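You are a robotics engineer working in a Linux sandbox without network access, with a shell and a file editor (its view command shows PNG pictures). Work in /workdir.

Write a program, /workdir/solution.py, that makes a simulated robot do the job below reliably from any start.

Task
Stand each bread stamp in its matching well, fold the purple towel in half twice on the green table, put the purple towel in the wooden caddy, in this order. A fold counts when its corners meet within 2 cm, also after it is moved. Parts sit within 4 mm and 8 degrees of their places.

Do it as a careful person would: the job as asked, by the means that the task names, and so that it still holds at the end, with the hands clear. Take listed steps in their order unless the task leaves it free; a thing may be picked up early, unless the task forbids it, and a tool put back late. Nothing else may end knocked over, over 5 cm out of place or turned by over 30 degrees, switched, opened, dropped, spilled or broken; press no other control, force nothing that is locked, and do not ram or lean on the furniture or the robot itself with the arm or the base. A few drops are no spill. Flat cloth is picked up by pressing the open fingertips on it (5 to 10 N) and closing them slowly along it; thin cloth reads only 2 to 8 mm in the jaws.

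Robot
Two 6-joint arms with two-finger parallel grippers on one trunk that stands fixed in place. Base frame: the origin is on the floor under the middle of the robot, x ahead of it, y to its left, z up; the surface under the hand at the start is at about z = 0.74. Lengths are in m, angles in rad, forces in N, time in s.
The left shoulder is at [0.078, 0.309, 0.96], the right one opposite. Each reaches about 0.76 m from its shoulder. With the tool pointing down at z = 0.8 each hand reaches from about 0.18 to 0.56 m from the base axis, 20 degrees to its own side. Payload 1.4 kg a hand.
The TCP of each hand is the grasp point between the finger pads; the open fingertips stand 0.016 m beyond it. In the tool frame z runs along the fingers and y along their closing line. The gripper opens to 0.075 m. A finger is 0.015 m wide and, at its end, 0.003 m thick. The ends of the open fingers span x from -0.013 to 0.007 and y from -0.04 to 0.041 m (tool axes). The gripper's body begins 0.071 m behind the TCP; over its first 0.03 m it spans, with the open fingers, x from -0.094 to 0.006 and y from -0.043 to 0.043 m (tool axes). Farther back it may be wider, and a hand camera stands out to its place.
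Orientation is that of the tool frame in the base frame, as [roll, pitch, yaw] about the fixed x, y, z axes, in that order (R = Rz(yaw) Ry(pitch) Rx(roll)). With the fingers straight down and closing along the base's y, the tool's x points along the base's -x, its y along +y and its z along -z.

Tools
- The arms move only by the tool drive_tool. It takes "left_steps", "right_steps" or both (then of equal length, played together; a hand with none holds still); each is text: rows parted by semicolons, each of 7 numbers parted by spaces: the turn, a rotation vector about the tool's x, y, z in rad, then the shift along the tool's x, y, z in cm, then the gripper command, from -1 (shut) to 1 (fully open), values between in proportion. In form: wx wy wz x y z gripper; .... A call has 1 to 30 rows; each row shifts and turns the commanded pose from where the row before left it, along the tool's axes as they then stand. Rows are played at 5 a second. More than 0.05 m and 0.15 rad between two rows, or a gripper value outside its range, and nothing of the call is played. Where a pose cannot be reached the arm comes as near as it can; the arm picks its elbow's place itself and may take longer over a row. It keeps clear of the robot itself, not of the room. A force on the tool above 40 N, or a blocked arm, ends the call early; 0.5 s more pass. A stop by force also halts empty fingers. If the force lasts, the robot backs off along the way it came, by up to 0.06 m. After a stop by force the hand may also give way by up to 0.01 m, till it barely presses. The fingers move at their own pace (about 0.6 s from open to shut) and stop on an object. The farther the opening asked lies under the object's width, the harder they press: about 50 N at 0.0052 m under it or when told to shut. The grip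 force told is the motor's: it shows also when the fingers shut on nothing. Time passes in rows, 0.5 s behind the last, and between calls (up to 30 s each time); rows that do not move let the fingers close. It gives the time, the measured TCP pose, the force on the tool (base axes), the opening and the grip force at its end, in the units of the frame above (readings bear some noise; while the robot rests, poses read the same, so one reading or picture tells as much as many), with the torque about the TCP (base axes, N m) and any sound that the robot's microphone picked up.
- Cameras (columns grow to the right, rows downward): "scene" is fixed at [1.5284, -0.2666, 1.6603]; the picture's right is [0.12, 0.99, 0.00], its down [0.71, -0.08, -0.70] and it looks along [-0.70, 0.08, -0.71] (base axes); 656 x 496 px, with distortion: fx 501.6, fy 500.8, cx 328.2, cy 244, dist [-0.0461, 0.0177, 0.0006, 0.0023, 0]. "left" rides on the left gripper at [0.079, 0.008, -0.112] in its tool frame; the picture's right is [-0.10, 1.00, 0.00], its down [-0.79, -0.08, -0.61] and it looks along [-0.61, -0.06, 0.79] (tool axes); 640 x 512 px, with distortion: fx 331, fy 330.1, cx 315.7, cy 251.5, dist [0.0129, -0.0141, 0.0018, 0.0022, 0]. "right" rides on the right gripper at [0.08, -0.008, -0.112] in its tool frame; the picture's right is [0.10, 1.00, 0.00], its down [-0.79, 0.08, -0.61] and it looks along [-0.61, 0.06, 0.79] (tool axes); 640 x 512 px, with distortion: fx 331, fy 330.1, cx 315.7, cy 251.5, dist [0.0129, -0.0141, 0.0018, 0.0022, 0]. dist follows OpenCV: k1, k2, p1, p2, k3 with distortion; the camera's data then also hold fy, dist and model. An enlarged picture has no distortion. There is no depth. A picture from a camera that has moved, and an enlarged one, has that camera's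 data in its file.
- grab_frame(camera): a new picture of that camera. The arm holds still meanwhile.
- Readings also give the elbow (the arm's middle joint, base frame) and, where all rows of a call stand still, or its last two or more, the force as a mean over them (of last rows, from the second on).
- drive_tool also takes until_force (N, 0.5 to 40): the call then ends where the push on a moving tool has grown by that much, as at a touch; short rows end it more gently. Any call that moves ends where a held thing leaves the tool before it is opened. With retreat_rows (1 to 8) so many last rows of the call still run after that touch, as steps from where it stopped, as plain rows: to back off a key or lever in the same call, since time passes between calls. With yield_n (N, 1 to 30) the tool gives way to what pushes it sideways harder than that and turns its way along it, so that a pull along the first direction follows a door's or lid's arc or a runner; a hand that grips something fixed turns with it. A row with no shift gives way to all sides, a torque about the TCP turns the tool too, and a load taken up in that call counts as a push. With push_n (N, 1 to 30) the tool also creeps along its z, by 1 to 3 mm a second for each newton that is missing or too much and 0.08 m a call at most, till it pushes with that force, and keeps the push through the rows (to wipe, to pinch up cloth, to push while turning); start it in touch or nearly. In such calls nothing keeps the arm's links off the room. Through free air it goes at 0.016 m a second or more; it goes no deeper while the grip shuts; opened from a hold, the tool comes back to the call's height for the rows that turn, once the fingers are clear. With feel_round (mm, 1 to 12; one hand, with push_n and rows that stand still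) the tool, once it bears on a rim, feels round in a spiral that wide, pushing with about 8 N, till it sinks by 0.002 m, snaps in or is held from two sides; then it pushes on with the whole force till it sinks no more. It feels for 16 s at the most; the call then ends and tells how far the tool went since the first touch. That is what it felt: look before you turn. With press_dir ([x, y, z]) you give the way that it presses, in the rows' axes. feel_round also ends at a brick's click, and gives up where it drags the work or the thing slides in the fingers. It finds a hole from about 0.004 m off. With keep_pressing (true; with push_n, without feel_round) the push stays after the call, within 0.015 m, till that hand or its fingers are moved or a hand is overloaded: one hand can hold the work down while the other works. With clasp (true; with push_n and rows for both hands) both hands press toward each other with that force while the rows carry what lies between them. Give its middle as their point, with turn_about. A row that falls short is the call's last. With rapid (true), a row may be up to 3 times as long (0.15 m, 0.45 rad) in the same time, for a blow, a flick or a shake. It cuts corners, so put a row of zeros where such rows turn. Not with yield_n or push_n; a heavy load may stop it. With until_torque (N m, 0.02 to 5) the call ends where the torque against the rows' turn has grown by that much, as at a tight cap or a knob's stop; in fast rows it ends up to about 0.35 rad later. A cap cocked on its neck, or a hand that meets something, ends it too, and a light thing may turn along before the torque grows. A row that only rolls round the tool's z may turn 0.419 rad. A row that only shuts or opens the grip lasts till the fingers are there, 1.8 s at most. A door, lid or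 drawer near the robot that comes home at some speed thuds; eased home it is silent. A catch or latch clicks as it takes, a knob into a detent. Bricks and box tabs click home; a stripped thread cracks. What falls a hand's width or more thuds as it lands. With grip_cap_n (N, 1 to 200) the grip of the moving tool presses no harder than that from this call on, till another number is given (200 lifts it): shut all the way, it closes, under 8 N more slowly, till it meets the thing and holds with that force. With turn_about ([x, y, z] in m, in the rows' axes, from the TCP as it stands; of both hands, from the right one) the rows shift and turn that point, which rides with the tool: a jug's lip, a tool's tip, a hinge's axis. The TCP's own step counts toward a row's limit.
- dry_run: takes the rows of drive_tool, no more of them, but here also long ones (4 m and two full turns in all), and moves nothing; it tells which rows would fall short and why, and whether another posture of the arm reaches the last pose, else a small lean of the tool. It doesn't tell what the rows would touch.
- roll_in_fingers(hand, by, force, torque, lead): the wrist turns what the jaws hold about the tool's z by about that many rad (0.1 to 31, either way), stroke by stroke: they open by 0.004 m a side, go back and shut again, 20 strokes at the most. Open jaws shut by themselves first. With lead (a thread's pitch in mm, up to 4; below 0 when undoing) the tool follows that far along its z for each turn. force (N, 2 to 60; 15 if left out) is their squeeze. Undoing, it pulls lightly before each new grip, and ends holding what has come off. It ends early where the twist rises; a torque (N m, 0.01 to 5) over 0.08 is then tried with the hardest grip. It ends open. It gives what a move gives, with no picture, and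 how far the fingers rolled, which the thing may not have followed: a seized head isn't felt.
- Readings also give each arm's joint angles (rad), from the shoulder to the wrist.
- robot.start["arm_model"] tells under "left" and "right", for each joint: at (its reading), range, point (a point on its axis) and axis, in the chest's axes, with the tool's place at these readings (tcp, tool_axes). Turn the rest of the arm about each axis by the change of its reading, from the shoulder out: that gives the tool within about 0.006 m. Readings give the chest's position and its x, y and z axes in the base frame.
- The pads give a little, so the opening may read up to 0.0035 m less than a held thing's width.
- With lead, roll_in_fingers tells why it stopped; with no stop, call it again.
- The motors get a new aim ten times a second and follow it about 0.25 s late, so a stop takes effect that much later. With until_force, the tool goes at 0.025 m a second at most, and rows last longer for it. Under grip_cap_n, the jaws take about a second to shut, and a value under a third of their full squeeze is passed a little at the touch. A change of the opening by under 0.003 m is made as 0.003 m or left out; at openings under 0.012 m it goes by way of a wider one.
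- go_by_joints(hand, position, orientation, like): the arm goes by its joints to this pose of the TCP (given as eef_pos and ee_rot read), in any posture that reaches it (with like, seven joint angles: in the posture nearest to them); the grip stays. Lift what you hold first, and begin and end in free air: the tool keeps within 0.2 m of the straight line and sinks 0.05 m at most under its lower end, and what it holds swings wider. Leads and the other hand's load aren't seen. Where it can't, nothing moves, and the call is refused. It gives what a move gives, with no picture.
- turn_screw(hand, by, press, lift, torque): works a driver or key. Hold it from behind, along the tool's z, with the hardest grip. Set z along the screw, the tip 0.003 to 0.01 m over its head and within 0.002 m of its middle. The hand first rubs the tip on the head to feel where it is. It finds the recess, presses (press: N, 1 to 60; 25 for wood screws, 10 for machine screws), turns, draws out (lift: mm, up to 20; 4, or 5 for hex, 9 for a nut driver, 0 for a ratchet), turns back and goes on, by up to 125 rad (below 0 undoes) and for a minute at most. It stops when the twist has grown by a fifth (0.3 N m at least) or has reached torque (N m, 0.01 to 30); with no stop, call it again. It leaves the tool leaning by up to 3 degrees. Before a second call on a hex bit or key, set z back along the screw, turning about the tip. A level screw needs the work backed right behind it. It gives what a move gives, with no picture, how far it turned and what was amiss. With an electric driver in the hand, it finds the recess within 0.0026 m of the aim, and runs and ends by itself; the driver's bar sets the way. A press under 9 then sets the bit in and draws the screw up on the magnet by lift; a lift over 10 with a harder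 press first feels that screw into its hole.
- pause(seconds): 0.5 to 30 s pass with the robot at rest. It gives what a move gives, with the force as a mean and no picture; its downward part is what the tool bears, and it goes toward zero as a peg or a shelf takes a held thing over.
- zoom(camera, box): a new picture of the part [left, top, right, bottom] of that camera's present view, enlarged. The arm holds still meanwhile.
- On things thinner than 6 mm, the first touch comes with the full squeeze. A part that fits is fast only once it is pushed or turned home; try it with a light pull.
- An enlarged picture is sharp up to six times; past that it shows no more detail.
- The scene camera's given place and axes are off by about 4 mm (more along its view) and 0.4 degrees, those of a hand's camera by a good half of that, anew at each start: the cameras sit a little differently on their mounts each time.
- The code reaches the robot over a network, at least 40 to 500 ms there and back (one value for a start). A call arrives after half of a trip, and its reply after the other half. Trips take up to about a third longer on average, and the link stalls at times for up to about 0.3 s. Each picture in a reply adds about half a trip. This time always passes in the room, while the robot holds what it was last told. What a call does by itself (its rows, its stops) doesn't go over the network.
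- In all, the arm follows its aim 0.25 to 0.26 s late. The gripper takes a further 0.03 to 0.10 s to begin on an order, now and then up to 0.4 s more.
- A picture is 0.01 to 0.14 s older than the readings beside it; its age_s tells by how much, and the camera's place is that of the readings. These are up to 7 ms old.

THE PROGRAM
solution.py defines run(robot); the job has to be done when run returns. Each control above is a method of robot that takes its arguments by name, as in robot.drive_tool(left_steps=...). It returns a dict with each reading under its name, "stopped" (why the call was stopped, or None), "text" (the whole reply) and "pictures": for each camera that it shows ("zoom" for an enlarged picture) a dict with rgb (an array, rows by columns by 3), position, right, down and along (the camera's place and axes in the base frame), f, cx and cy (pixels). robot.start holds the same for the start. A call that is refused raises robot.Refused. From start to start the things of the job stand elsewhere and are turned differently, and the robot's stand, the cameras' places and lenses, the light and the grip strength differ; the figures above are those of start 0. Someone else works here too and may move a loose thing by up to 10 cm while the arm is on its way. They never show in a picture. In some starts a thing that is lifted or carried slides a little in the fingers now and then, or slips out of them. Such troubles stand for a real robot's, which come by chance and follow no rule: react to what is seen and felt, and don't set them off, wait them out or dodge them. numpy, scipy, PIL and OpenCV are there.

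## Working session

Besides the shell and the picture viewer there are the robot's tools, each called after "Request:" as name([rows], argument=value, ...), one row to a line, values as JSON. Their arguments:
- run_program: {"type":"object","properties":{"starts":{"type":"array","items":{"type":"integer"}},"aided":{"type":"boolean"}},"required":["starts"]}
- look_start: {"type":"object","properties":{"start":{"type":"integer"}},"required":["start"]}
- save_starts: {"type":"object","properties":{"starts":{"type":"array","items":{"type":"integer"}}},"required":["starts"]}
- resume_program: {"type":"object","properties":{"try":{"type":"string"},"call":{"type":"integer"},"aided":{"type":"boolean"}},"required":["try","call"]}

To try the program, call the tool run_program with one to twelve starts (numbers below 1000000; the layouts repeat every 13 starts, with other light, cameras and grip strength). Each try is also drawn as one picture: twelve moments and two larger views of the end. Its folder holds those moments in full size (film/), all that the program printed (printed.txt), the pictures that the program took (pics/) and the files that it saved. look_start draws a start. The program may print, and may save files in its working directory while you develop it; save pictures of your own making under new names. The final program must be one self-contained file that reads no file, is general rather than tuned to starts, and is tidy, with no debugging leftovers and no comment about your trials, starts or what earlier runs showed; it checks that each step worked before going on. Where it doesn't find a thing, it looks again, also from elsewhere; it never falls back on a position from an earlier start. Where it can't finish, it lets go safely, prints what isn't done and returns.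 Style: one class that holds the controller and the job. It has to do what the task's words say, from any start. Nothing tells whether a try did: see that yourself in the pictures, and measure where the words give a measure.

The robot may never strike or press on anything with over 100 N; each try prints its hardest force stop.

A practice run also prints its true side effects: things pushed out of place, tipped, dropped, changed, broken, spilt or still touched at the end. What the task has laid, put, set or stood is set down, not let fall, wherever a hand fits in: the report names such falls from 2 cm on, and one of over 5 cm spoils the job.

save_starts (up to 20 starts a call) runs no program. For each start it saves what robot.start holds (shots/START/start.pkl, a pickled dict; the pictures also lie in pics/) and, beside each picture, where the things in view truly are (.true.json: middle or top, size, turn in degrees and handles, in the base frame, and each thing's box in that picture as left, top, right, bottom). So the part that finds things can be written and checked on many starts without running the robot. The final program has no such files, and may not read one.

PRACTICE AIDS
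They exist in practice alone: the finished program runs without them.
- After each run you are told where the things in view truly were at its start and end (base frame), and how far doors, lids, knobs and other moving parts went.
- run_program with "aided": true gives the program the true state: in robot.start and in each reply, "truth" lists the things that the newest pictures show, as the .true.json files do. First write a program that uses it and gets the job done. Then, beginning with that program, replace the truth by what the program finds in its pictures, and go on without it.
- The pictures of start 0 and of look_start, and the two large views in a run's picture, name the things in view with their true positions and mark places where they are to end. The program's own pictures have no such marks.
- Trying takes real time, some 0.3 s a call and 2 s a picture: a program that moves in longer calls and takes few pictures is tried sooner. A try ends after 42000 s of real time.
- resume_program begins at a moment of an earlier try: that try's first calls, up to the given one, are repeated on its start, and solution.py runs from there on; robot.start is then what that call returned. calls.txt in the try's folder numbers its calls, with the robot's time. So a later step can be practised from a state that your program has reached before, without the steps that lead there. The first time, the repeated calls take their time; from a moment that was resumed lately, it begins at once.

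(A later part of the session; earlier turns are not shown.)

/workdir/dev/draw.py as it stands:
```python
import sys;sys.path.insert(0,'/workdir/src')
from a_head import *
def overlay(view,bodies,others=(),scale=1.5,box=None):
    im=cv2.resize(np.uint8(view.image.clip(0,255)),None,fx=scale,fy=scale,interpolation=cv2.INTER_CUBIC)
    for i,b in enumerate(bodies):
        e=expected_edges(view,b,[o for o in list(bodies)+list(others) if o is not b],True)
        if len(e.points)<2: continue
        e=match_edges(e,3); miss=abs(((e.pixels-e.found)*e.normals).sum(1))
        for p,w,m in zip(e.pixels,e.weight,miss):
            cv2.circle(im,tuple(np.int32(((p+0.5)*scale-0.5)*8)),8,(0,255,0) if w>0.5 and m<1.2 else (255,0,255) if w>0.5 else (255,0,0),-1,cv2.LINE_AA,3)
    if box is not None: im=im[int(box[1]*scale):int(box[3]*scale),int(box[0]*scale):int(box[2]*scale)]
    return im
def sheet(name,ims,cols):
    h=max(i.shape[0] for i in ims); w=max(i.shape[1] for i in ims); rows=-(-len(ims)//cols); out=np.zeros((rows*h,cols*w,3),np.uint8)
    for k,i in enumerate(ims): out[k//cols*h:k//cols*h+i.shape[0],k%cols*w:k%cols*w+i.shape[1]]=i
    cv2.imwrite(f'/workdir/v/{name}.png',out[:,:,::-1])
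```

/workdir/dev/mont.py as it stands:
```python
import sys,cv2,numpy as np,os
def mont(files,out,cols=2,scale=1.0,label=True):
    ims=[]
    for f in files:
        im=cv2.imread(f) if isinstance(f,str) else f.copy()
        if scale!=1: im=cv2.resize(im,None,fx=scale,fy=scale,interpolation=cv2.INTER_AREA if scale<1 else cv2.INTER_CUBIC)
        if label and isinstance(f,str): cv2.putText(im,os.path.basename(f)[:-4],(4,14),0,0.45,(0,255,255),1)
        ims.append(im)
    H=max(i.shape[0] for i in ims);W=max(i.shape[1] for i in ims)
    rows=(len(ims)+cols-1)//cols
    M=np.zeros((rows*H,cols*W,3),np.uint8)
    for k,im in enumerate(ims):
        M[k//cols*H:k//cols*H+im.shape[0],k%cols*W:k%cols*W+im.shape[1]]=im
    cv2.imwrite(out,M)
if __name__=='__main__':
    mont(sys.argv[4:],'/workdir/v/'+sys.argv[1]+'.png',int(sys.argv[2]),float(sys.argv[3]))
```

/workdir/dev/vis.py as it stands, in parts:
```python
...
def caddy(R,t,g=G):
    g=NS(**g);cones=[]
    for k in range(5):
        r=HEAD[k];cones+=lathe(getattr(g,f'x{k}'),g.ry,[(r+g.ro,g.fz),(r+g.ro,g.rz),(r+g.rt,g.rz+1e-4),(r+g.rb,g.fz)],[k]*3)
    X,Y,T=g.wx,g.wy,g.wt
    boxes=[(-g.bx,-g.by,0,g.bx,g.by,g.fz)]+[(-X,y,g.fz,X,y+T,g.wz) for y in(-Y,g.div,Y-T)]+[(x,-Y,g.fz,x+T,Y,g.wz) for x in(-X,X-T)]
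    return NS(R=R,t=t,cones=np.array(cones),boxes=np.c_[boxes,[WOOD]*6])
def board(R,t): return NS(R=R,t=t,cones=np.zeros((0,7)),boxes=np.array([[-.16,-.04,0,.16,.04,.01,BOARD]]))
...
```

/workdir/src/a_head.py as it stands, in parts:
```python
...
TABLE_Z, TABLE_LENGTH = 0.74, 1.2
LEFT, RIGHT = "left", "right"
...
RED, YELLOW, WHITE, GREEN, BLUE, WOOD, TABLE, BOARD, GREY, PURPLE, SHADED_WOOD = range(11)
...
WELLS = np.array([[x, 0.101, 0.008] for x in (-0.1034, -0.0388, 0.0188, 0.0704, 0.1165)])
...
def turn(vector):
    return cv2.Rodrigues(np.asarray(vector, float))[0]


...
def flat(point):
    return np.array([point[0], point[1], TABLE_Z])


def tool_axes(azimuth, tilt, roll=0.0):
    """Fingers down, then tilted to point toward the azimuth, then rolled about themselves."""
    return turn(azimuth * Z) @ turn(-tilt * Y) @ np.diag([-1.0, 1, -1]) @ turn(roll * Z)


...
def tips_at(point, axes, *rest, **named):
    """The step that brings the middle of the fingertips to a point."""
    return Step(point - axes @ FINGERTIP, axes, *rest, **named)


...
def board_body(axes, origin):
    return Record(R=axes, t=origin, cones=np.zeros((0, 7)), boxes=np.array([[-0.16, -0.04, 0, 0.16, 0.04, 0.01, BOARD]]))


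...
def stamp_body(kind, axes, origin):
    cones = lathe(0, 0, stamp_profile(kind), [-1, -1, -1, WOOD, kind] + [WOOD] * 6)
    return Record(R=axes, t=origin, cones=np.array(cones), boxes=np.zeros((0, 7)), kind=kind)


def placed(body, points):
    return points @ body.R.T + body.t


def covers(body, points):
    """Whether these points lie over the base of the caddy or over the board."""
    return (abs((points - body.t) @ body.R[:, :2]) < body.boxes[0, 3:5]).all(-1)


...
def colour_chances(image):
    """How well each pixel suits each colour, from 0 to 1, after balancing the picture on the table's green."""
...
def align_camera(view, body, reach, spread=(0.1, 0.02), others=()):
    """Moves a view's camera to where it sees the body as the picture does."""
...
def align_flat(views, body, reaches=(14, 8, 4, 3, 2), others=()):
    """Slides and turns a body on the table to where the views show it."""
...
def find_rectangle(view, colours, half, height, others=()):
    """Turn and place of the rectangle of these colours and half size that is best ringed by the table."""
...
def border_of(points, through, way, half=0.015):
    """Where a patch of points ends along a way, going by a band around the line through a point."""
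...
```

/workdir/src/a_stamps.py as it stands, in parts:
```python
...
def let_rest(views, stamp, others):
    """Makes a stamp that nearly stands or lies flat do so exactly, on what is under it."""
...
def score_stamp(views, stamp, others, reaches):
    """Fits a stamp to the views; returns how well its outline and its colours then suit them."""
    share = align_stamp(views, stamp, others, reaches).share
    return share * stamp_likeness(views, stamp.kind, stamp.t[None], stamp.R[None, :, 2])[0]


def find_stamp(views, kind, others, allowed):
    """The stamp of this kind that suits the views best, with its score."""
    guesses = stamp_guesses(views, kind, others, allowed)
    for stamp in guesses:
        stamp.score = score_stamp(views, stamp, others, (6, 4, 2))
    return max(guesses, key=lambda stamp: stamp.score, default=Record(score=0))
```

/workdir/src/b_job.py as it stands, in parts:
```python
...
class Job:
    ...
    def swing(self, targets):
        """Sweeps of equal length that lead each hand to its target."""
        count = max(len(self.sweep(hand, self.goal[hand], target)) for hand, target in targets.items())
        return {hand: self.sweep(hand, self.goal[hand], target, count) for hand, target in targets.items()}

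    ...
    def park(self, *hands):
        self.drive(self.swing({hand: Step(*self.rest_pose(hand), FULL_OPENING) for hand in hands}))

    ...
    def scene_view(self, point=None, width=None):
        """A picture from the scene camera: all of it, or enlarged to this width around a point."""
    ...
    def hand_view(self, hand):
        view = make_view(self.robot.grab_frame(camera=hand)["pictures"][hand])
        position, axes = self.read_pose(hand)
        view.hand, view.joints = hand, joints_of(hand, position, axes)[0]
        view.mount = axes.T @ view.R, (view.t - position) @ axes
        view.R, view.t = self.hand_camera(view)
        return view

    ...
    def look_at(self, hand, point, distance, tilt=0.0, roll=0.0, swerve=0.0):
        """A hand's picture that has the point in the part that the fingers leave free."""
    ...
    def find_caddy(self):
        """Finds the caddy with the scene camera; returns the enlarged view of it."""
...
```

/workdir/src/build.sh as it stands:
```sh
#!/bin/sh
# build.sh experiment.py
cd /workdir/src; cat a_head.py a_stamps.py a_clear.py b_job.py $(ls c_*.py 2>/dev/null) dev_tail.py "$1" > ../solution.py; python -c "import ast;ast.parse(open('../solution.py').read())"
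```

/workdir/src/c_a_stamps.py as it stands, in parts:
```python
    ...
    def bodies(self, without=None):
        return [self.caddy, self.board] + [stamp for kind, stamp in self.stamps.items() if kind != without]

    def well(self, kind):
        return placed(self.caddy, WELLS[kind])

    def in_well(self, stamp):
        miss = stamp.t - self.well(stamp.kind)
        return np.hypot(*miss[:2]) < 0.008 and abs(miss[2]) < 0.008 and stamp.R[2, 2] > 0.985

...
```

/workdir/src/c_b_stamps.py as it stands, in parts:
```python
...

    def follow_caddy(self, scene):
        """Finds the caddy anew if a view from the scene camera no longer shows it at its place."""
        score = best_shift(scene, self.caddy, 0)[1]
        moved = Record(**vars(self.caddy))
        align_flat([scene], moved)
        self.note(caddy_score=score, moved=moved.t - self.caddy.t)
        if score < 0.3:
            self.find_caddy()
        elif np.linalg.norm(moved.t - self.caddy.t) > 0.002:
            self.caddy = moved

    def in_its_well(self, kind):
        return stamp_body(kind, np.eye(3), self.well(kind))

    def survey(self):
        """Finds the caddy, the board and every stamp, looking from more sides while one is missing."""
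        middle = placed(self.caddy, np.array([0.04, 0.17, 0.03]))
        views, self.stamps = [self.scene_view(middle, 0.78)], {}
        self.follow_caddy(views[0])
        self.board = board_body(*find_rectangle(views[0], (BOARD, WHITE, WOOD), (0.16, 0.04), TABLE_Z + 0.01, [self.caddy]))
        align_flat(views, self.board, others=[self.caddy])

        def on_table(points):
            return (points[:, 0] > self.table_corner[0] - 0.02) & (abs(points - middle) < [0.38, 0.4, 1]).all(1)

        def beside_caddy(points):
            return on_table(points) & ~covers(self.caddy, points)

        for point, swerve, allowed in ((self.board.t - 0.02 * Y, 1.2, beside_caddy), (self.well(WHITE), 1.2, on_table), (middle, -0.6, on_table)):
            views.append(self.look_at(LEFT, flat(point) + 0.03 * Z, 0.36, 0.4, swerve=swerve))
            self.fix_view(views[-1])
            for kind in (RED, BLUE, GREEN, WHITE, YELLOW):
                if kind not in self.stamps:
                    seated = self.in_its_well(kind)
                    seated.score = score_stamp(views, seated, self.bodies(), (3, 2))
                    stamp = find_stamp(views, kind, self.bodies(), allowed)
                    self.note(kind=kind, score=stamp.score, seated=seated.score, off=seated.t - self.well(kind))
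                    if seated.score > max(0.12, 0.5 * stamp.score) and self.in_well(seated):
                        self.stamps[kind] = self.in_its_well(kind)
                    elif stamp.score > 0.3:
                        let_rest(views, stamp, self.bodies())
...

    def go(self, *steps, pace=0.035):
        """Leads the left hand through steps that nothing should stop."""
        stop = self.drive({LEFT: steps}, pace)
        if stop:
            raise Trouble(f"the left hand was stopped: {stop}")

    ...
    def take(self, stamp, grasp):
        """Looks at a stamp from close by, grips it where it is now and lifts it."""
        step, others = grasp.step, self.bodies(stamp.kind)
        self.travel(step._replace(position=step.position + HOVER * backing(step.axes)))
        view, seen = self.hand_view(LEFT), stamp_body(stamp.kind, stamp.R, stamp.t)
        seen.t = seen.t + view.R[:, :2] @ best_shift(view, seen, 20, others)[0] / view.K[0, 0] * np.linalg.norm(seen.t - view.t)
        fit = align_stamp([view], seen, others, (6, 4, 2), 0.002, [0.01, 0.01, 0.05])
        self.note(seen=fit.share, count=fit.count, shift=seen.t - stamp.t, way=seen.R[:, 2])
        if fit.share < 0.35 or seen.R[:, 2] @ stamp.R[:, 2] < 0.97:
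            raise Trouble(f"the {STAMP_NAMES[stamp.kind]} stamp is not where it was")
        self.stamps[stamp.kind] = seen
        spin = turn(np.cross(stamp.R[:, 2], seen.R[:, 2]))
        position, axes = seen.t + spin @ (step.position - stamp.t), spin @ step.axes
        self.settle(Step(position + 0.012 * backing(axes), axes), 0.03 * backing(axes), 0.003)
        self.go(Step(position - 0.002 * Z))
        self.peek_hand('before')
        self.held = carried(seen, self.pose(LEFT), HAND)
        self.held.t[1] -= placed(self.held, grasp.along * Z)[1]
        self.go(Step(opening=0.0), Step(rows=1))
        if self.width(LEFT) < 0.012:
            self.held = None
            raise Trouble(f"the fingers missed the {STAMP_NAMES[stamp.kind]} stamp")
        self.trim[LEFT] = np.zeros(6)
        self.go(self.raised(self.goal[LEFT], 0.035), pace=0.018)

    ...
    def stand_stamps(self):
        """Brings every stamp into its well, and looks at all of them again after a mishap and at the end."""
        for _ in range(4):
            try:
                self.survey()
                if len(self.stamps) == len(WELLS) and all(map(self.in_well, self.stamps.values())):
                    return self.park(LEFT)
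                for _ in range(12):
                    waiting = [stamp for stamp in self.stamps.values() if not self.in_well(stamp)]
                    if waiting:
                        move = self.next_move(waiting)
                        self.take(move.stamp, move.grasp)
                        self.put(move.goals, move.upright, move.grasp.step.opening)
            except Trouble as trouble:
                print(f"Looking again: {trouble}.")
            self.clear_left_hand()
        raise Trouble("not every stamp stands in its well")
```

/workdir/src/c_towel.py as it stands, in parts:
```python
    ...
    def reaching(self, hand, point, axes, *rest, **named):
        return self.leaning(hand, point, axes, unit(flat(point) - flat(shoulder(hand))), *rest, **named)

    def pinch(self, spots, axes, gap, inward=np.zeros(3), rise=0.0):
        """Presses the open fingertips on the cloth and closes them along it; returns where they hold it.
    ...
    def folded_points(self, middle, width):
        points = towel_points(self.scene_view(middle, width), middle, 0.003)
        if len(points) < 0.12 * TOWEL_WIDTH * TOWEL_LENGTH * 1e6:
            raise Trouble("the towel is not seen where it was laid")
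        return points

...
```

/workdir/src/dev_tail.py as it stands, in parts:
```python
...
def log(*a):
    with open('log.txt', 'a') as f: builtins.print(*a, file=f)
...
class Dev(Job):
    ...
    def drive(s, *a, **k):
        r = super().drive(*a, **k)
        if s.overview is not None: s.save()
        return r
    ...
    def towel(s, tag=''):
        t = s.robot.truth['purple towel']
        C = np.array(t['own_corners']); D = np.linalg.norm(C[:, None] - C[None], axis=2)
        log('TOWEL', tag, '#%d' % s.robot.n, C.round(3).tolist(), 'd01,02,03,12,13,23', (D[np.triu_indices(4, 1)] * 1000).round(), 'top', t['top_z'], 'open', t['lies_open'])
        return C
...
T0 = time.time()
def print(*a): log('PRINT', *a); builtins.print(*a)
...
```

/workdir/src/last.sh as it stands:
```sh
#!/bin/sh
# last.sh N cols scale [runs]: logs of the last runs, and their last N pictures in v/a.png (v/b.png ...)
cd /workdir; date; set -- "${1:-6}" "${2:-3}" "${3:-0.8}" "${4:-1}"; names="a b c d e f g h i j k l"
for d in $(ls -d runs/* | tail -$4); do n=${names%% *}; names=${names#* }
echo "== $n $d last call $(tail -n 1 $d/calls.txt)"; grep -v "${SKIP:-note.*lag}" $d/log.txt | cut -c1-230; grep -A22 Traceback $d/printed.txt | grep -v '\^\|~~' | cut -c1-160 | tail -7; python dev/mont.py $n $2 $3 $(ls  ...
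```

```bash
cd /workdir; python - <<'EOF'
p='src/c_b_stamps.py'; s=open(p).read()
old=s[s.index("    def follow_caddy"):s.index("    def go(self")]
new='''    def follow_caddy(self, scene):
        """Finds the caddy anew if a view from the scene camera no longer shows it at its place."""
        moved = Record(**vars(self.caddy))
        fit = align_flat([scene], moved, others=self.seated())
        self.note(caddy_share=fit.share, moved=moved.t - self.caddy.t)
        if fit.share < 0.4:
            self.find_caddy()
        elif np.linalg.norm(moved.t - self.caddy.t) > 0.002:
            self.caddy = moved

    def in_its_well(self, kind):
        return stamp_body(kind, np.eye(3), self.well(kind))

    def seated(self):
        return [stamp for stamp in self.stamps.values() if self.in_well(stamp)]

    def survey(self):
        """Finds the caddy, the board and every stamp, looking from more sides while one is missing."""
        middle, seated = placed(self.caddy, np.array([0.04, 0.17, 0.03])), [stamp.kind for stamp in self.seated()]
        views = [self.scene_view(middle, 0.78)]
        self.follow_caddy(views[0])
        self.stamps, self.board = {}, board_body(*find_rectangle(views[0], (BOARD, WHITE, WOOD), (0.16, 0.04), TABLE_Z + 0.01, [self.caddy]))
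        align_flat(views, self.board, others=[self.caddy])

        def on_table(points):
            return (points[:, 0] > self.table_corner[0] - 0.02) & (abs(points - middle) < [0.38, 0.4, 1]).all(1)

        def beside_caddy(points):
            return on_table(points) & ~covers(self.caddy, points)

        for point, swerve, allowed in ((self.board.t - 0.04 * Y, 1.2, beside_caddy), (self.well(WHITE), 1.2, on_table), (middle, -0.6, on_table)):
            views.append(self.look_at(LEFT, flat(point) + 0.03 * Z, 0.36, 0.4, swerve=swerve))
            self.fix_view(views[-1], [self.in_its_well(kind) for kind in seated])
            for kind in (RED, BLUE, GREEN, WHITE, YELLOW):
                if kind not in self.stamps:
                    at_home = self.in_its_well(kind)
                    score = score_stamp(views, at_home, self.bodies(), (3, 2)) + 0.1 * (kind in seated)
                    stamp = find_stamp(views, kind, self.bodies(), allowed)
                    self.note(kind=kind, score=stamp.score, seated=score, off=at_home.t - self.well(kind))
                    if score > max(0.12, 0.5 * stamp.score) and self.in_well(at_home):
                        self.stamps[kind] = self.in_its_well(kind)
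                    elif stamp.score > 0.3:
                        let_rest(views, stamp, self.bodies())
                        self.stamps[kind] = stamp
            if len(self.stamps) == len(WELLS):
                break

    def fix_view(self, view, others=()):
        """Corrects the camera of a hand's picture by the caddy; returns whether that is seen well enough."""
        axes, origin = view.R, view.t
        fit = align_camera(view, self.caddy, 12, (0.015, 0.003), others)
        self.note(caddy=fit.share, count=fit.count, values=fit.values)
        if fit.share < 0.5 or fit.count < 100:
            view.R, view.t = axes, origin
        return view.t is not origin

'''
s=s.replace(old,new)
s=s.replace("""if len(self.stamps) == len(WELLS) and all(map(self.in_well, self.stamps.values())):""","""if len(self.seated()) == len(WELLS):""")
s=s.replace("""        self.peek_hand('before')
""","")
open(p,'w').write(s)
EOF
cat > dev/s7.py <<'EOF'
from lib import *
import pickle
def load(f):
    d=pickle.load(open(f,'rb')); v=d['view']; v.image=v.rgb.astype(np.float32); v.chance=colour_chances(v.image); return d,v
for f in ['001_scene','017_scene','062_scene','082_scene']:
    d,v=load(f'../runs/075_start5/{f}.view'); c=Record(**vars(d['caddy'])); st=[s for s in d['stamps'].values()]
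    print(f,len(st),align_flat([v],c,others=st).share,c.t-d['caddy'].t, end=' ')
    for dx in ([0.03,0,0],[0,0.03,0],[0.05,0.05,0],[0,0.07,0]):
        c=Record(**vars(d['caddy'])); c.t=c.t+dx; r=align_flat([v],c,others=st); print(round(r.share,2),(c.t-d['caddy'].t).round(3)[:2],end=' ')
    print()
for f in ['003_left','064_left','066_left','084_left']:
    d,v=load(f'../runs/075_start5/{f}.view'); c=d['caddy']; st=[stamp_body(k,np.eye(3),placed(c,WELLS[k])) for k in range(5) if not(f[:3]=='003' and k==3)]
    r=align_camera(v,c,12,(0.015,0.003),st); print(f,r.share,r.count,r.values.round(4))
EOF
cd dev; python s7.py
```

```text
001_scene 5 0.7745241581259151 [-0.0001 -0.0002  0.    ] 0.77 [-0. -0.] 0.34 [-0.     0.028] 0.12 [0.046 0.051] 0.3 [-0.     0.048] 
017_scene 5 0.746705710102489 [-0.     -0.0002  0.    ] 0.75 [-0. -0.] 0.33 [0.    0.009] 0.13 [0.048 0.054] 0.28 [-0.     0.056] 
062_scene 5 0.6907216494845361 [ 0.     -0.0003  0.    ] 0.7 [-0. -0.] 0.69 [-0. -0.] 0.13 [0.047 0.047] 0.27 [-0.     0.051] 
082_scene 5 0.7852941176470588 [-0.     -0.0002  0.    ] 0.78 [-0. -0.] 0.78 [-0. -0.] 0.12 [0.05  0.059] 0.25 [-0.    0.06] 
003_left 0.9122807017543859 364 [0.0046 0.0027 0.0025 0.     0.0019 0.001 ]
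064_left 0.8864265927977839 320 [ 0.0045  0.0023  0.0032 -0.0002  0.0014  0.0003]
066_left 0.8822314049586777 427 [ 0.0003  0.0023  0.0048  0.0005  0.0006 -0.0005]
084_left 0.8968481375358166 313 [ 0.0044  0.0012  0.0039 -0.0003  0.0011  0.0006]
```

```bash
cd /workdir; sed -i 's/if fit.share < 0.4:\n            self.find_caddy/X/; s/        if fit.share < 0.4:$/        if fit.share < 0.45:/' src/c_b_stamps.py; for d in $(ls -d runs/0[1-6]*); do n=$(grep -c TOWEL $d/log.txt 2>/dev/null); if [ "${n:-0}" -gt 0 ]; then echo "$d $(grep TOWEL $d/log.txt | sed 's/\[\[.*\]\]//; s/d01,02,03,12,13,23//; s/top.*//; s/TOWEL//; s/  */ /g; s/\. / /g; s/\.\]/]/' | tail -3 | tr '\n' '|' | cut -c1-150)"; fi; done; grep -l "mid" src/e[1-4]*.py | tr '\n' ' '; ls -la --time-style=+%H:%M src/e[1-5]?.py | awk '{print $6,$7}' | tr '\n' ' '
```

```text
runs/010_start4  hang #2 [260 482 457 370 480 241] | laid #4 [159 435 460 371 454 169] | down #8 [ 33 401 452 378 430 53] |
runs/011_start4  released #7 [ 20 442 461 433 452 19] | lift #12 [ 17 378 393 370 385 15] | hang #14 [14 69 70 67 70 29] |
runs/012_start4  laid #6 [12 37 64 28 58 34] | folded #9 [12 37 64 28 58 34] | hang #15 [172 107 105 221 232 33] |
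runs/013_start4  broom #8 [314 558 461 458 554 312] | laid #10 [314 558 461 458 554 312] | folded #13 [314 558 461 458 554 312] |
runs/014_start4  start #0 [317 561 461 461 557 317] |
runs/015_start4  start #0 [317 561 461 461 557 317] | miss #5 [317 545 462 460 542 262] |
runs/016_start4  vertical #15 [203 500 461 434 483 205] | down #17 [ 69 459 461 428 439 65] | folded #20 [ 71 461 461 443 452 64] |
runs/017_start4  down #5 [ 69 457 460 428 438 47] |
runs/018_start4  hang #31 [ 17 458 452 449 443 16] | low #33 [ 19 460 455 447 442 9] | laid #35 [ 11 464 460 456 452 5] |
runs/019_start4  strip #3 [ 11 464 460 456 452 5] |
runs/020_start4  #5 [ 11 464 460 456 452 5] |
runs/021_start4  hang #5 [33 73 39 74 52 37] | low #7 [35 70 52 71 60 20] | laid #9 [33 17 23 16 10 6] |
runs/022_start4  #22 [ 39 424 453 389 418 42] |
runs/023_start4  up #10 [ 24 390 387 396 393 5] | down #12 [32 95 92 83 82 5] | folded #14 [10 13 13 7 4 5] |
runs/024_start4  folded #4 [10 13 13 7 4 5] |
runs/025_start4  pinched #4 [ 8 13 10 8 4 5] |
runs/027_start4  over #4 [115 105 78 21 65 68] | broom #6 [77 82 63 21 47 55] | laid #8 [79 68 50 28 62 63] |
runs/028_start4  turned #10 [13 21 19 14 8 9] | laid #12 [18 22 29 17 12 27] | in #16 [16 20 30 16 16 31] |
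runs/030_start4  laid #6 [13 22 42 14 29 32] | open #8 [13 23 43 15 30 32] | in #11 [13 23 43 15 30 32] |
runs/031_start4  on #4 [32 53 49 25 20 6] | in #6 [28 50 48 22 20 5] | open #8 [30 53 50 23 20 6] |
runs/032_start4  pinched #3 [18 26 22 9 5 5] | before #6 [22 34 30 13 10 5] |
runs/033_start4  #2 [ 11 464 460 456 452 5] | up #6 [ 12 424 423 416 415 10] |
runs/034_start4  up #2 [ 11 421 423 413 415 14] | down #4 [11 27 27 35 29 21] | folded #7 [11 27 18 35 21 17] |
runs/035_start4  down #4 [11 16 18 14 9 13] | drawn #6 [10 21 17 24 15 12] | folded #8 [11 7 14 16 8 17] |
runs/036_start4  half #7 [ 11 115 113 108 107 24] | down #9 [11 61 73 55 68 20] | folded #11 [11 11 20 22 21 19] |
runs/037_start4  strip #2 [11 11 20 22 21 19] |
runs/038_start4  half #9 [ 3 311 316 309 313 41] | down #11 [ 4 332 333 329 330 31] | open #14 [ 4 343 350 340 347 26] |
runs/039_start4  grip #3 [27 6 23 25 6 20] | lift #5 [10 13 39 21 44 31] |
runs/040_start4  half #6 [19 75 96 65 89 38] | down #8 [16 59 67 54 62 28] | open #11 [18 59 64 50 54 20] |
runs/041_start4  half #10 [228 235 226 19 12 12] | down #12 [243 251 245 20 11 12] | open #15 [260 269 261 25 19 9] |
runs/042_start4  strip #1 [10 13 13 7 4 5] | #1 [10 13 13 7 4 5] |
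runs/043_start4  grip #3 [ 9 18 26 10 19 10] | lift #7 [ 9 18 98 9 91 82] |
runs/044_start4  low #5 [ 62 467 459 447 441 19] | laid #7 [ 9 463 455 456 448 9] | strip #10 [ 9 463 455 456 448 9] |
runs/045_start4  strip #3 [ 12 465 457 457 449 8] | half #11 [ 29 424 401 402 379 30] |
runs/046_start4  over #21 [21 94 98 84 86 10] | laid #23 [ 13 117 124 104 111 10] | in #26 [ 12 114 121 103 110 9] |
runs/047_start4  lift #12 [27 28 31 8 7 5] |
runs/048_start4  lift #9 [16 26 28 15 15 5] |
runs/049_start4  lift #11 [21 31 34 14 13 6] |
runs/052_start4  over #13 [27 52 63 27 36 18] | laid #15 [ 9 17 42 12 45 49] | in #19 [ 8 13 42 11 45 50] |
runs/053_start0  seen #36 [ 11 465 459 457 451 7] | seen #46 [197 410 425 401 416 18] | seen #50 [173 163 174 28 39 17] |
runs/053_start9  seen #35 [ 10 464 457 458 451 7] | seen #45 [188 429 443 396 410 18] | seen #49 [209 188 202 22 15 18] |
runs/054_start9  seen #1 [ 10 464 457 458 451 7] | lifted #15 [ 36 441 435 437 431 6] |
runs/055_start9  seen #1 [ 10 464 457 458 451 7] | seen #10 [ 10 392 387 394 390 6] | seen #14 [11 11 12 3 8 7] |
runs/056_start9  over #13 [14 35 66 24 54 41] | laid #15 [ 7 21 34 22 37 25] | in #19 [ 7 4 26 5 31 27] |
runs/057_start9  seen #1 [11 11 12 3 8 7] |
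runs/058_start9  pinch #16 [6 5 5 5 7 5] | pinch #18 [18 20 23 4 9 8] | up #19 [12 18 20 9 12 6] |
runs/059_start9  over #14 [24 32 38 9 14 11] | laid #16 [ 5 14 18 12 17 10] | in #20 [ 5 14 17 11 16 10] |
runs/060_start0  over #27 [ 34 111 91 114 94 22] | laid #29 [ 23 96 87 106 93 24] | in #33 [ 22 96 87 107 94 24] |
runs/061_start9  over #13 [20 43 68 39 56 39] | laid #15 [14 17 34 28 45 34] | in #18 [14 17 34 29 45 35] |
runs/065_start0  over #61 [19 25 33 29 44 19] | laid #63 [18 11 29 25 36 32] | in #67 [17 12 29 27 37 33] |
runs/066_start0  end #14 [25 23 23 36 33 5] |
runs/067_start0  end #14 [17 33 31 27 24 5] |
runs/068_start0  half #10 [28 31 33 30 35 6] | out #13 [26 28 30 28 34 6] | up #16 [21 27 32 29 35 6] |
runs/069_start0  down #9 [21 26 31 28 34 6] | spread #12 [ 9 27 32 26 31 6] | up #15 [12 25 31 26 32 6] |
src/e10.py src/e11.py src/e2.py src/e29.py src/e32.py src/e33.py src/e4.py src/e42.py src/e45.py src/e46.py 08:27 src/e10.py 08:40 src/e11.py 08:45 src/e12.py 08:50 src/e13.py 09:01 src/e14.py 09:18 src/e15.py 09:28 src/e16.py 09:34 src/e17.py 09:40 src/e18.py 09:54 src/e19.py 09:59 src/e20.py 10:04 src/e21.py 10:07 src/e22.py 10:12 src/e23.py 10:16 src/e24.py 10:26 src/e25.py 10:32 src/e26.py 10:38 src/e27.py 10:41 src/e28.py 10:47 src/e29.py 10:55 src/e30.py 11:07 src/e31.py 11:14 src/e32.py 11:20 src/e33.py 11:30 src/e34.py 11:32 src/e35.py 11:47 src/e36.py 11:56 src/e37.py 12:00 src/e38.py 12:08 src/e39.py 12:10 src/e40.py 12:15 src/e41.py 12:25 src/e42.py 12:34 src/e43.py 12:37 src/e44.py 12:46 src/e45.py 13:19 src/e46.py 13:30 src/e47.py 13:44 src/e48.py 14:43 src/e49.py 15:04 src/e50.py 15:14 src/e51.py 15:30 src/e52.py 15:45 src/e53.py 16:20 src/e54.py 
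```

```bash
cd /workdir; cat src/e49.py src/e52.py; ls runs/066_start0/pics runs/069_start0/pics | tr '\n' ' '; python dev/mont.py a 3 0.8 $(ls runs/066_start0/pics/*.png | tail -6)
```

```text
OPEN, CAP = 0.0055, None
def run(robot):
    j = Dev(robot); t0 = time.time(); D = '/workdir/runs/065_start0/'
    j.load(D + '042_state.pkl'); shut = j.goal[RIGHT]; j.load(D + '043_state.pkl'); top = j.goal[RIGHT]; j.load(D + '041_state.pkl')
    end = np.array([0.3404, -0.2749, 0.74]); j.hand_view(RIGHT)
    def laid(back, height, lean, *rest, **named):
        return j.leaning(RIGHT, end + [0, back, height], turn(lean * X) @ tool_axes(0, 0.1), X, *rest, **named)
    def see(tag): j.hand_view(RIGHT); j.show(RIGHT)
    j.drive({RIGHT: [shut._replace(opening=OPEN, rows=2), Step(rows=3)]}, **(dict(grip_cap_n=CAP) if CAP else {})); see('shut')
    j.drive({RIGHT: [Step(shut.position + 0.02 * Z, push=0, rows=2), Step(*top[:2])]}, pace=0.025); see('top')
    j.drive({RIGHT: [laid(0.13, 0.125, 0.4), laid(0.05, 0.055, 0.7), laid(0, 0.012, 0.95), Step(rows=1)]}, pace=0.022); see('laid')
    j.drive({RIGHT: [laid(0.005, 0.02, 0.95, 0.025, rows=2), Step(rows=1)]}); see('open')
    j.drive({RIGHT: [laid(-0.05, 0.03, 0.95, rows=3)]}); see('out')
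    j.drive({RIGHT: [laid(-0.09, 0.1, 0.6)]}); see('up'); j.peek(end + 0.06 * Y, 'end', 0.35); log('real', time.time() - t0)
def _go(s, *a, **k):
    Job.go(s, *a, **k); s.show(LEFT)
Dev.go = _go
def run(robot):
    j = Dev(robot); j.calibrate(); j.stand_stamps(); log('real', time.time() - T0)
runs/066_start0/pics: 057_right.json 057_right.png 059_right.json 059_right.png 062_right.json 062_right.png 064_right.json 064_right.png 067_right.json 067_right.png 069_right.json 069_right.png 071_right.json 071_right.png 073_zoom.json 073_zoom.png  runs/069_start0/pics: 063_right.json 063_right.png 064_zoom.json 064_zoom.png 066_right.json 066_right.png 067_zoom.json 067_zoom.png 070_right.json 070_right.png 071_zoom.json 071_zoom.png 073_right.json 073_right.png 074_zoom.json 074_zoom.png 
```

View /workdir/v/a.png

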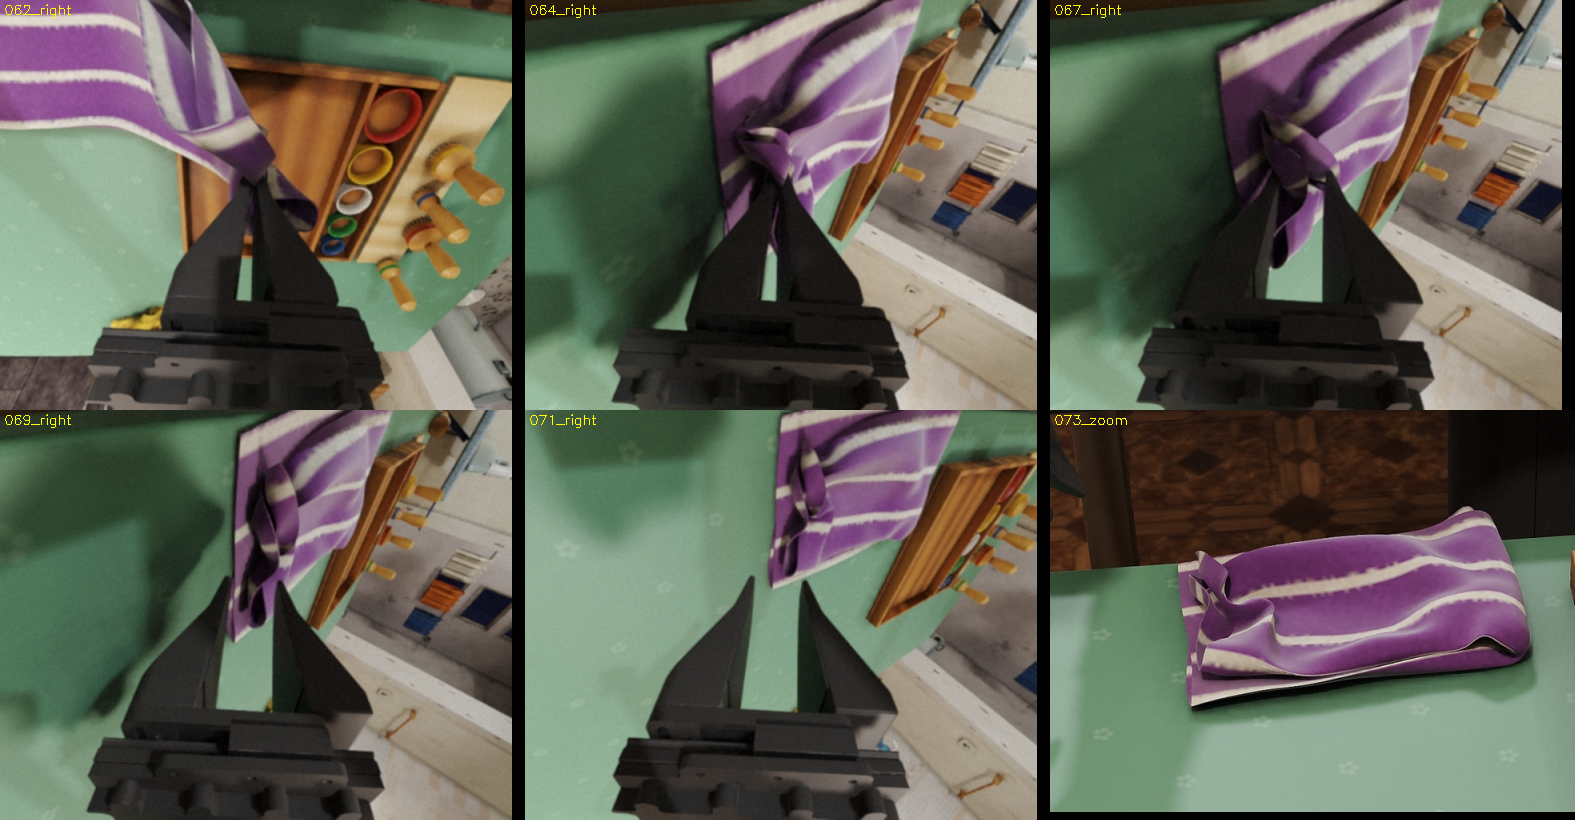

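```bash
cd /workdir; ls runs/065_start0/*_state.pkl | tr '\n' ' ' | sed 's/runs.065_start0.//g; s/_state.pkl//g'; sed -n 30,38p runs/065_start0/calls.txt | tr '\n' ';'; grep -n "TOWEL\|CAL" runs/065_start0/log.txt | cut -c1-220 | head -4; cat src/e20.py; sed -n 1,25p dev/mock.py
```

```text
005 007 009 011 013 015 017 019 020 022 023 024 026 029 030 031 032 033 034 035 036 038 039 040 041 042 043 044 045 046 047 048 049 052 053 054 055 056 057 058 060 062 064 065 066 30 63.2 s drive_tool;31 70.2 s drive_tool;32 74.2 s drive_tool;33 78.6 s drive_tool;34 83.6 s drive_tool;35 83.9 s zoom;36 87.4 s drive_tool;37 87.6 s grab_frame;38 89.7 s drive_tool;1:CAL off [ 0.0025 -0.0012  0.    ] yaw -0.014475470643932129 corner [ 0.2725 -0.6322  0.74  ] chi 0.48 83 [  0  -1   1  85 -15 -17  22   3  -5  -2   1   4  -1   0  -4] [-1  1  2 29 13 29  7 -1 -1 -1 -2 -2  1 -1  3]
2:TOWEL flat #21 [[0.664, -0.215, 0.741], [0.353, -0.155, 0.742], [0.262, -0.606, 0.741], [0.573, -0.655, 0.715]] d01,02,03,12,13,23 [317. 561. 450. 460. 547. 316.] top 0.744 open 1.0
4:TOWEL flat #25 [[0.597, -0.123, 0.741], [0.286, -0.063, 0.742], [0.255, -0.514, 0.672], [0.505, -0.576, 0.741]] d01,02,03,12,13,23 [317. 524. 462. 457. 558. 267.] top 0.746 open 0.96
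14:TOWEL seen #35 [[0.29, -0.086, 0.741], [0.282, -0.092, 0.743], [0.298, -0.551, 0.743], [0.297, -0.544, 0.741]] d01,02,03,12,13,23 [ 10. 465. 458. 459. 452.   7.] top 0.757 open 0.53
def run(robot):
    j = Dev(robot); j.load('/workdir/runs/025_start4/002_state.pkl'); t0 = time.time()
    edge = flat([0.412, -0.107]); A = j.A
    S = shovel(j, LEFT, edge, -Y, tool_axes(0, 0.5), s=0.04, lead=0.018); j.show(LEFT); j.hand_view(LEFT); j.z([0.42, -0.17, 0.76], 0.3, 'pinched')
    p = fingertips(*S[:2])
    j.drive({LEFT: [tips_at(p + [0, 0.015, 0.025], S.axes, push=0), tips_at(p + [0.02, 0.12, 0.07], S.axes)]}, pace=0.025); j.show(LEFT); j.hand_view(LEFT); j.z([0.43, -0.08, 0.76], 0.35, 'before')
    log('real', time.time() - t0)
"""mock.py state.pkl zoom_picture_stem [left_stem right_stem]: runs solution.py on an ideal arm with fixed pictures."""
import sys, os, pickle, json, importlib.util, numpy as np, cv2
from scipy.spatial.transform import Rotation
sys.path.insert(0, '/workdir'); sys.path.insert(0, '/workdir/dev')
import solution as S
from util import loadpic
class Mock:
    class Refused(Exception): pass
    def __init__(s, state, pics):
        d = pickle.load(open(state, 'rb')); s.pose = {h: (np.array(p), np.array(R)) for h, (p, R) in d['aim'].items()}; s.pics = pics; s.w = {h: 0.075 for h in S.SIDE}; s.t = 0
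        s.start = s.reply()
    def reply(s, **more):
        r = dict(clock=s.t, stopped=None, text='', truth=[dict(name='purple towel', own_corners=[eval(os.environ.get("C", "[0.33, -0.31, 0.745]"))] * 4, top_z=0, lies_open=0)], **more)
        for h, (p, R) in s.pose.items():
            r.update({h + '_eef_pos': list(p), h + '_ee_rot': list(Rotation.from_matrix(R).as_euler('xyz')), h + '_width': max(s.w[h], 0.004), h + '_grip_force': 50, h + '_force': [0, 0, 0]})
        return r
    def drive_tool(s, **k):
        for h in S.SIDE:
            if h + '_steps' not in k: continue
            rows = [np.array(r.split(), float) for r in k[h + '_steps'].split(';')]; p, R = s.pose[h]
            for r in rows:
                assert np.linalg.norm(r[:3]) <= 0.15 and np.linalg.norm(r[3:6]) <= 5 and abs(r[6]) <= 1.0001, (h, r)
                p, R = p + R @ r[3:6] / 100, R @ S.turn(r[:3]); s.w[h] = (r[6] + 1) / 2 * 0.075
            s.pose[h] = p, R
        s.t += 0.2 * len(rows) + 0.5
```

```bash
cd /workdir; cat > src/e55.py <<'EOF'
GAP, TILT, LOW = 0.06, 0.3, 0.05
def run(robot):
    j = Dev(robot); j.load('/workdir/runs/065_start0/034_state.pkl')
    points = j.folded_points(flat([j.table_corner[0] + 0.1, j.caddy.t[1] - 0.41]), 0.6)
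    mid = flat(points.mean(0)); ends = [border_of(points, mid, s * Y, 0.04) for s in (1, -1)]
    mid[1] = (ends[0][1] + ends[1][1]) / 2; sides = [border_of(points, mid, s * X, 0.03) for s in (1, -1)]
    mid[0] = (sides[0][0] + sides[1][0]) / 2; j.note(ends=ends, sides=sides, mid=mid)
    A = tool_axes(0, TILT)
    j.drive(j.swing({RIGHT: tips_at(mid + 0.03 * Z, A, GAP)}))
    got = j.pinch({RIGHT: mid}, {RIGHT: A}, GAP)[RIGHT]; j.hand_view(RIGHT)
    e = j.table_corner[0]; y = j.caddy.t[1] - 0.27
    def at(x, y, h, part, *a, **k): return j.reaching(RIGHT, flat([x, y]) + h * Z, turn(part * np.pi / 2 * Z) @ A, *a, **k)
    j.drive({RIGHT: [tips_at(got + 0.02 * Z, A, push=0, rows=2), at(got[0], got[1], 0.12, 0), at(got[0] - 0.03, got[1], 0.245, 0)]}, pace=0.03)
    j.peek(got + 0.12 * Z, 'hang', 0.5)
    j.drive({RIGHT: [at(e, (y + got[1]) / 2, 0.245, 0.5), at(e - 0.04, y, 0.23, 1), at(e - 0.04, y, LOW + 0.02, 1)]}, pace=0.03)
    j.drive({RIGHT: [at(e + 0.1, y, LOW, 1)]}, pace=0.02); j.peek(flat([e + 0.05, y]), 'half')
    j.drive({RIGHT: [at(e + 0.2, y, 0.03, 1), at(e + 0.25, y, 0.018, 1)]}, pace=0.02); j.peek(flat([e + 0.13, y]), 'laid')
    j.drive({RIGHT: [at(e + 0.265, y, 0.015, 1, 0.03, rows=2), at(e + 0.285, y, 0.02, 1, rows=2), at(e + 0.27, y, 0.08, 1)]}, pace=0.02)
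    j.park(RIGHT); j.peek(flat([e + 0.13, y]), 'end'); log('real', time.time() - T0)
EOF
sh src/build.sh e55.py; sed -n 26,50p dev/mock.py; ls runs/065_start0/pics | grep zoom | tr '\n' ' '
```

```text
        return s.reply()
    def zoom(s, **k): return s.reply(pictures=dict(zoom=s.pics[0]))
    def grab_frame(s, camera): return s.reply(pictures={camera: s.pics[dict(scene=0, left=1, right=2)[camera] % len(s.pics)]})
    def pause(s, seconds): return s.reply()
m = Mock(os.path.abspath(sys.argv[1]), [loadpic(os.path.abspath(f)) for f in sys.argv[2:]])
os.makedirs('/tmp/mock_start4', exist_ok=True); os.chdir('/tmp/mock_start4'); os.system('rm -f *')
S.JOINT_STIFFNESS = S.JOINT_STIFFNESS * 1e6; S.log = print; S.Dev.hand_view_real = S.Dev.hand_view; S.Dev.show = lambda *a, **k: None
_t = S.Dev.towel
def quiet(s, tag=''): return np.array(s.robot.truth['purple towel']['own_corners'])
S.Dev.towel = quiet
S.run(m); print('mock time', m.t)
003_zoom.json 003_zoom.png 026_zoom.json 026_zoom.png 031_zoom.json 031_zoom.png 046_zoom.json 046_zoom.png 058_zoom.json 058_zoom.png 063_zoom.json 063_zoom.png 077_zoom.json 077_zoom.png 079_zoom.json 079_zoom.png 082_zoom.json 082_zoom.png 087_zoom.json 087_zoom.png 
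```

```bash
cd /workdir; python dev/mock.py runs/065_start0/034_state.pkl runs/065_start0/pics/046_zoom 2>&1 | tail -12 | cut -c1-200
```

```text
  TEXT 7 
    widths 0.075 0.004
  TEXT 9 
  TEXT 10 
    widths 0.075 0.004
  TEXT 12 
    widths 0.075 0.004
  TEXT 14 
  TEXT 15 
    widths 0.075 0.075
real 0.4181938171386719
mock time 24.6
```

Request:
resume_program(try="065_start0", call=34, aided=true)

```text
start 0: the program ran to its end; ended at 117 s after 16 calls; force stops 0; side effects: none; picture: runs/076_start0/film.png
truly, at the start (base frame, m): wooden caddy middle [0.476, 0.097, 0.755], turned 89.0 degrees; smallest bread stamp middle [0.487, 0.3, 0.796], turned 90.0 degrees; small bread stamp middle [0.647, 0.314, 0.796], turned 8.0 degrees; medium bread stamp middle [0.314, 0.441, 0.757], turned -160.0 degrees; large bread stamp middle [0.426, 0.3, 0.796], turned 90.0 degrees; largest bread stamp middle [0.559, 0.333, 0.796], turned -11.0 degrees; purple towel middle [0.459, -0.414, 0.74], its own corners [[0.664, -0.215, 0.741], [0.353, -0.155, 0.742], [0.262, -0.606, 0.741], [0.573, -0.655, 0.715]], 100% lying open; green table top [0.67, -0.03, 0.74], turned 90.0 degrees; wooden caddy top [0.476, 0.061, 0.748], turned 89.0 degrees; stamp board middle [0.49, 0.3, 0.745], turned 90.0 degrees
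truly, at the end (base frame, m): wooden caddy middle [0.476, 0.097, 0.755], turned 89.0 degrees; smallest bread stamp middle [0.487, 0.3, 0.796], turned 90.0 degrees; small bread stamp middle [0.647, 0.314, 0.796], turned 8.0 degrees; medium bread stamp middle [0.314, 0.441, 0.757], turned -160.0 degrees; large bread stamp middle [0.426, 0.3, 0.796], turned 90.0 degrees; largest bread stamp middle [0.559, 0.333, 0.796], turned -11.0 degrees; purple towel middle [0.428, -0.177, 0.744], its own corners [[0.32, -0.268, 0.741], [0.331, -0.274, 0.744], [0.347, -0.275, 0.741], [0.323, -0.241, 0.741]], 28% lying open; green table top [0.67, -0.03, 0.74], turned 90.0 degrees; wooden caddy top [0.476, 0.061, 0.748], turned 89.0 degrees; stamp board middle [0.49, 0.3, 0.745], turned 90.0 degrees
```

```bash
cd /workdir; sed -i 's/            if x and name == .drive_tool.: log/            if any(x) and name == "drive_tool": log/' src/dev_tail.py; sh src/last.sh 6 3 0.8
```

```text
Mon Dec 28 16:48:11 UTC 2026
== a runs/076_start0 last call 50 116.2 s zoom
TOWEL seen #1 [[0.29, -0.086, 0.741], [0.282, -0.092, 0.743], [0.298, -0.551, 0.743], [0.297, -0.544, 0.741]] d01,02,03,12,13,23 [ 10. 465. 458. 459. 452.   7.] top 0.757 open 0.53
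  note #1 ends [[ 0.3607 -0.0952  0.74  ]
 [ 0.3607 -0.5532  0.74  ]] sides [[ 0.4355 -0.3242  0.74  ]
 [ 0.2775 -0.3242  0.74  ]] mid [ 0.3565 -0.3242  0.74  ]
  note #3 misses [[-0.0015  0.0002  0.    ]]
  note #5 planned [[ 0.355 -0.324  0.74 ]] got [[ 0.3572 -0.3248  0.742 ]] w [0.004]
TOWEL hang #8 [[0.228, -0.331, 0.777], [0.218, -0.295, 0.801], [0.233, -0.336, 0.794], [0.261, -0.327, 0.776]] d01,02,03,12,13,23 [44. 18. 33. 44. 59. 34.] top 1.007 open 0.07
    widths 0.075 0.0038
TOWEL half #11 [[0.257, -0.266, 0.651], [0.255, -0.274, 0.666], [0.265, -0.275, 0.674], [0.256, -0.237, 0.651]] d01,02,03,12,13,23 [17. 26. 29. 13. 40. 45.] top 0.812 open 0.16
    widths 0.075 0.0038
TOWEL laid #13 [[0.32, -0.268, 0.741], [0.331, -0.274, 0.744], [0.347, -0.275, 0.741], [0.323, -0.241, 0.741]] d01,02,03,12,13,23 [13. 28. 27. 16. 34. 42.] top 0.786 open 0.26
    widths 0.075 0.0038
TOWEL end #16 [[0.32, -0.268, 0.741], [0.331, -0.274, 0.744], [0.347, -0.275, 0.741], [0.323, -0.241, 0.741]] d01,02,03,12,13,23 [13. 28. 27. 16. 34. 42.] top 0.767 open 0.28
    widths 0.075 0.075
real 648.9650557041168
```

View /workdir/v/a.png

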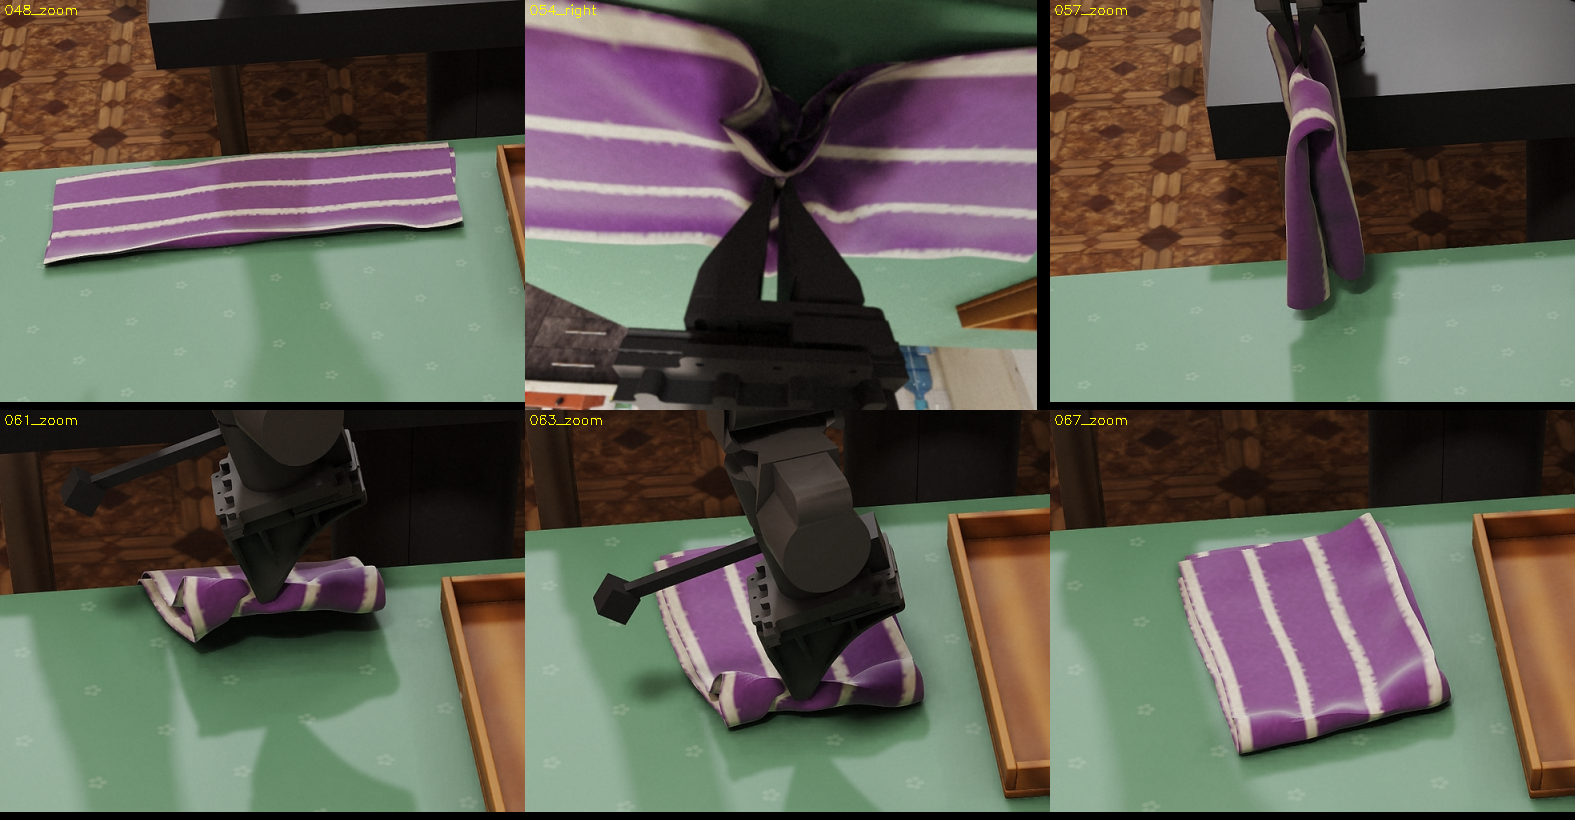

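```bash
cd /workdir; python - <<'EOF'
import cv2,numpy as np
d='runs/076_start0/pics/'
a=cv2.imread(d+'054_right.png')[0:300,170:470]; b=cv2.imread(d+'057_zoom.png'); print(b.shape); b=b[0:400,200:500]
c=cv2.imread(d+'061_zoom.png')[130:330,150:520]
g=lambda x:np.uint8(255*(x/255.)**0.6)
h=750
cv2.imwrite('v/a.png',np.hstack([cv2.resize(g(x),None,fx=h/x.shape[0],fy=h/x.shape[0],interpolation=cv2.INTER_CUBIC) for x in (a,b)]))
EOF
```

```text
(502, 656, 3)
```

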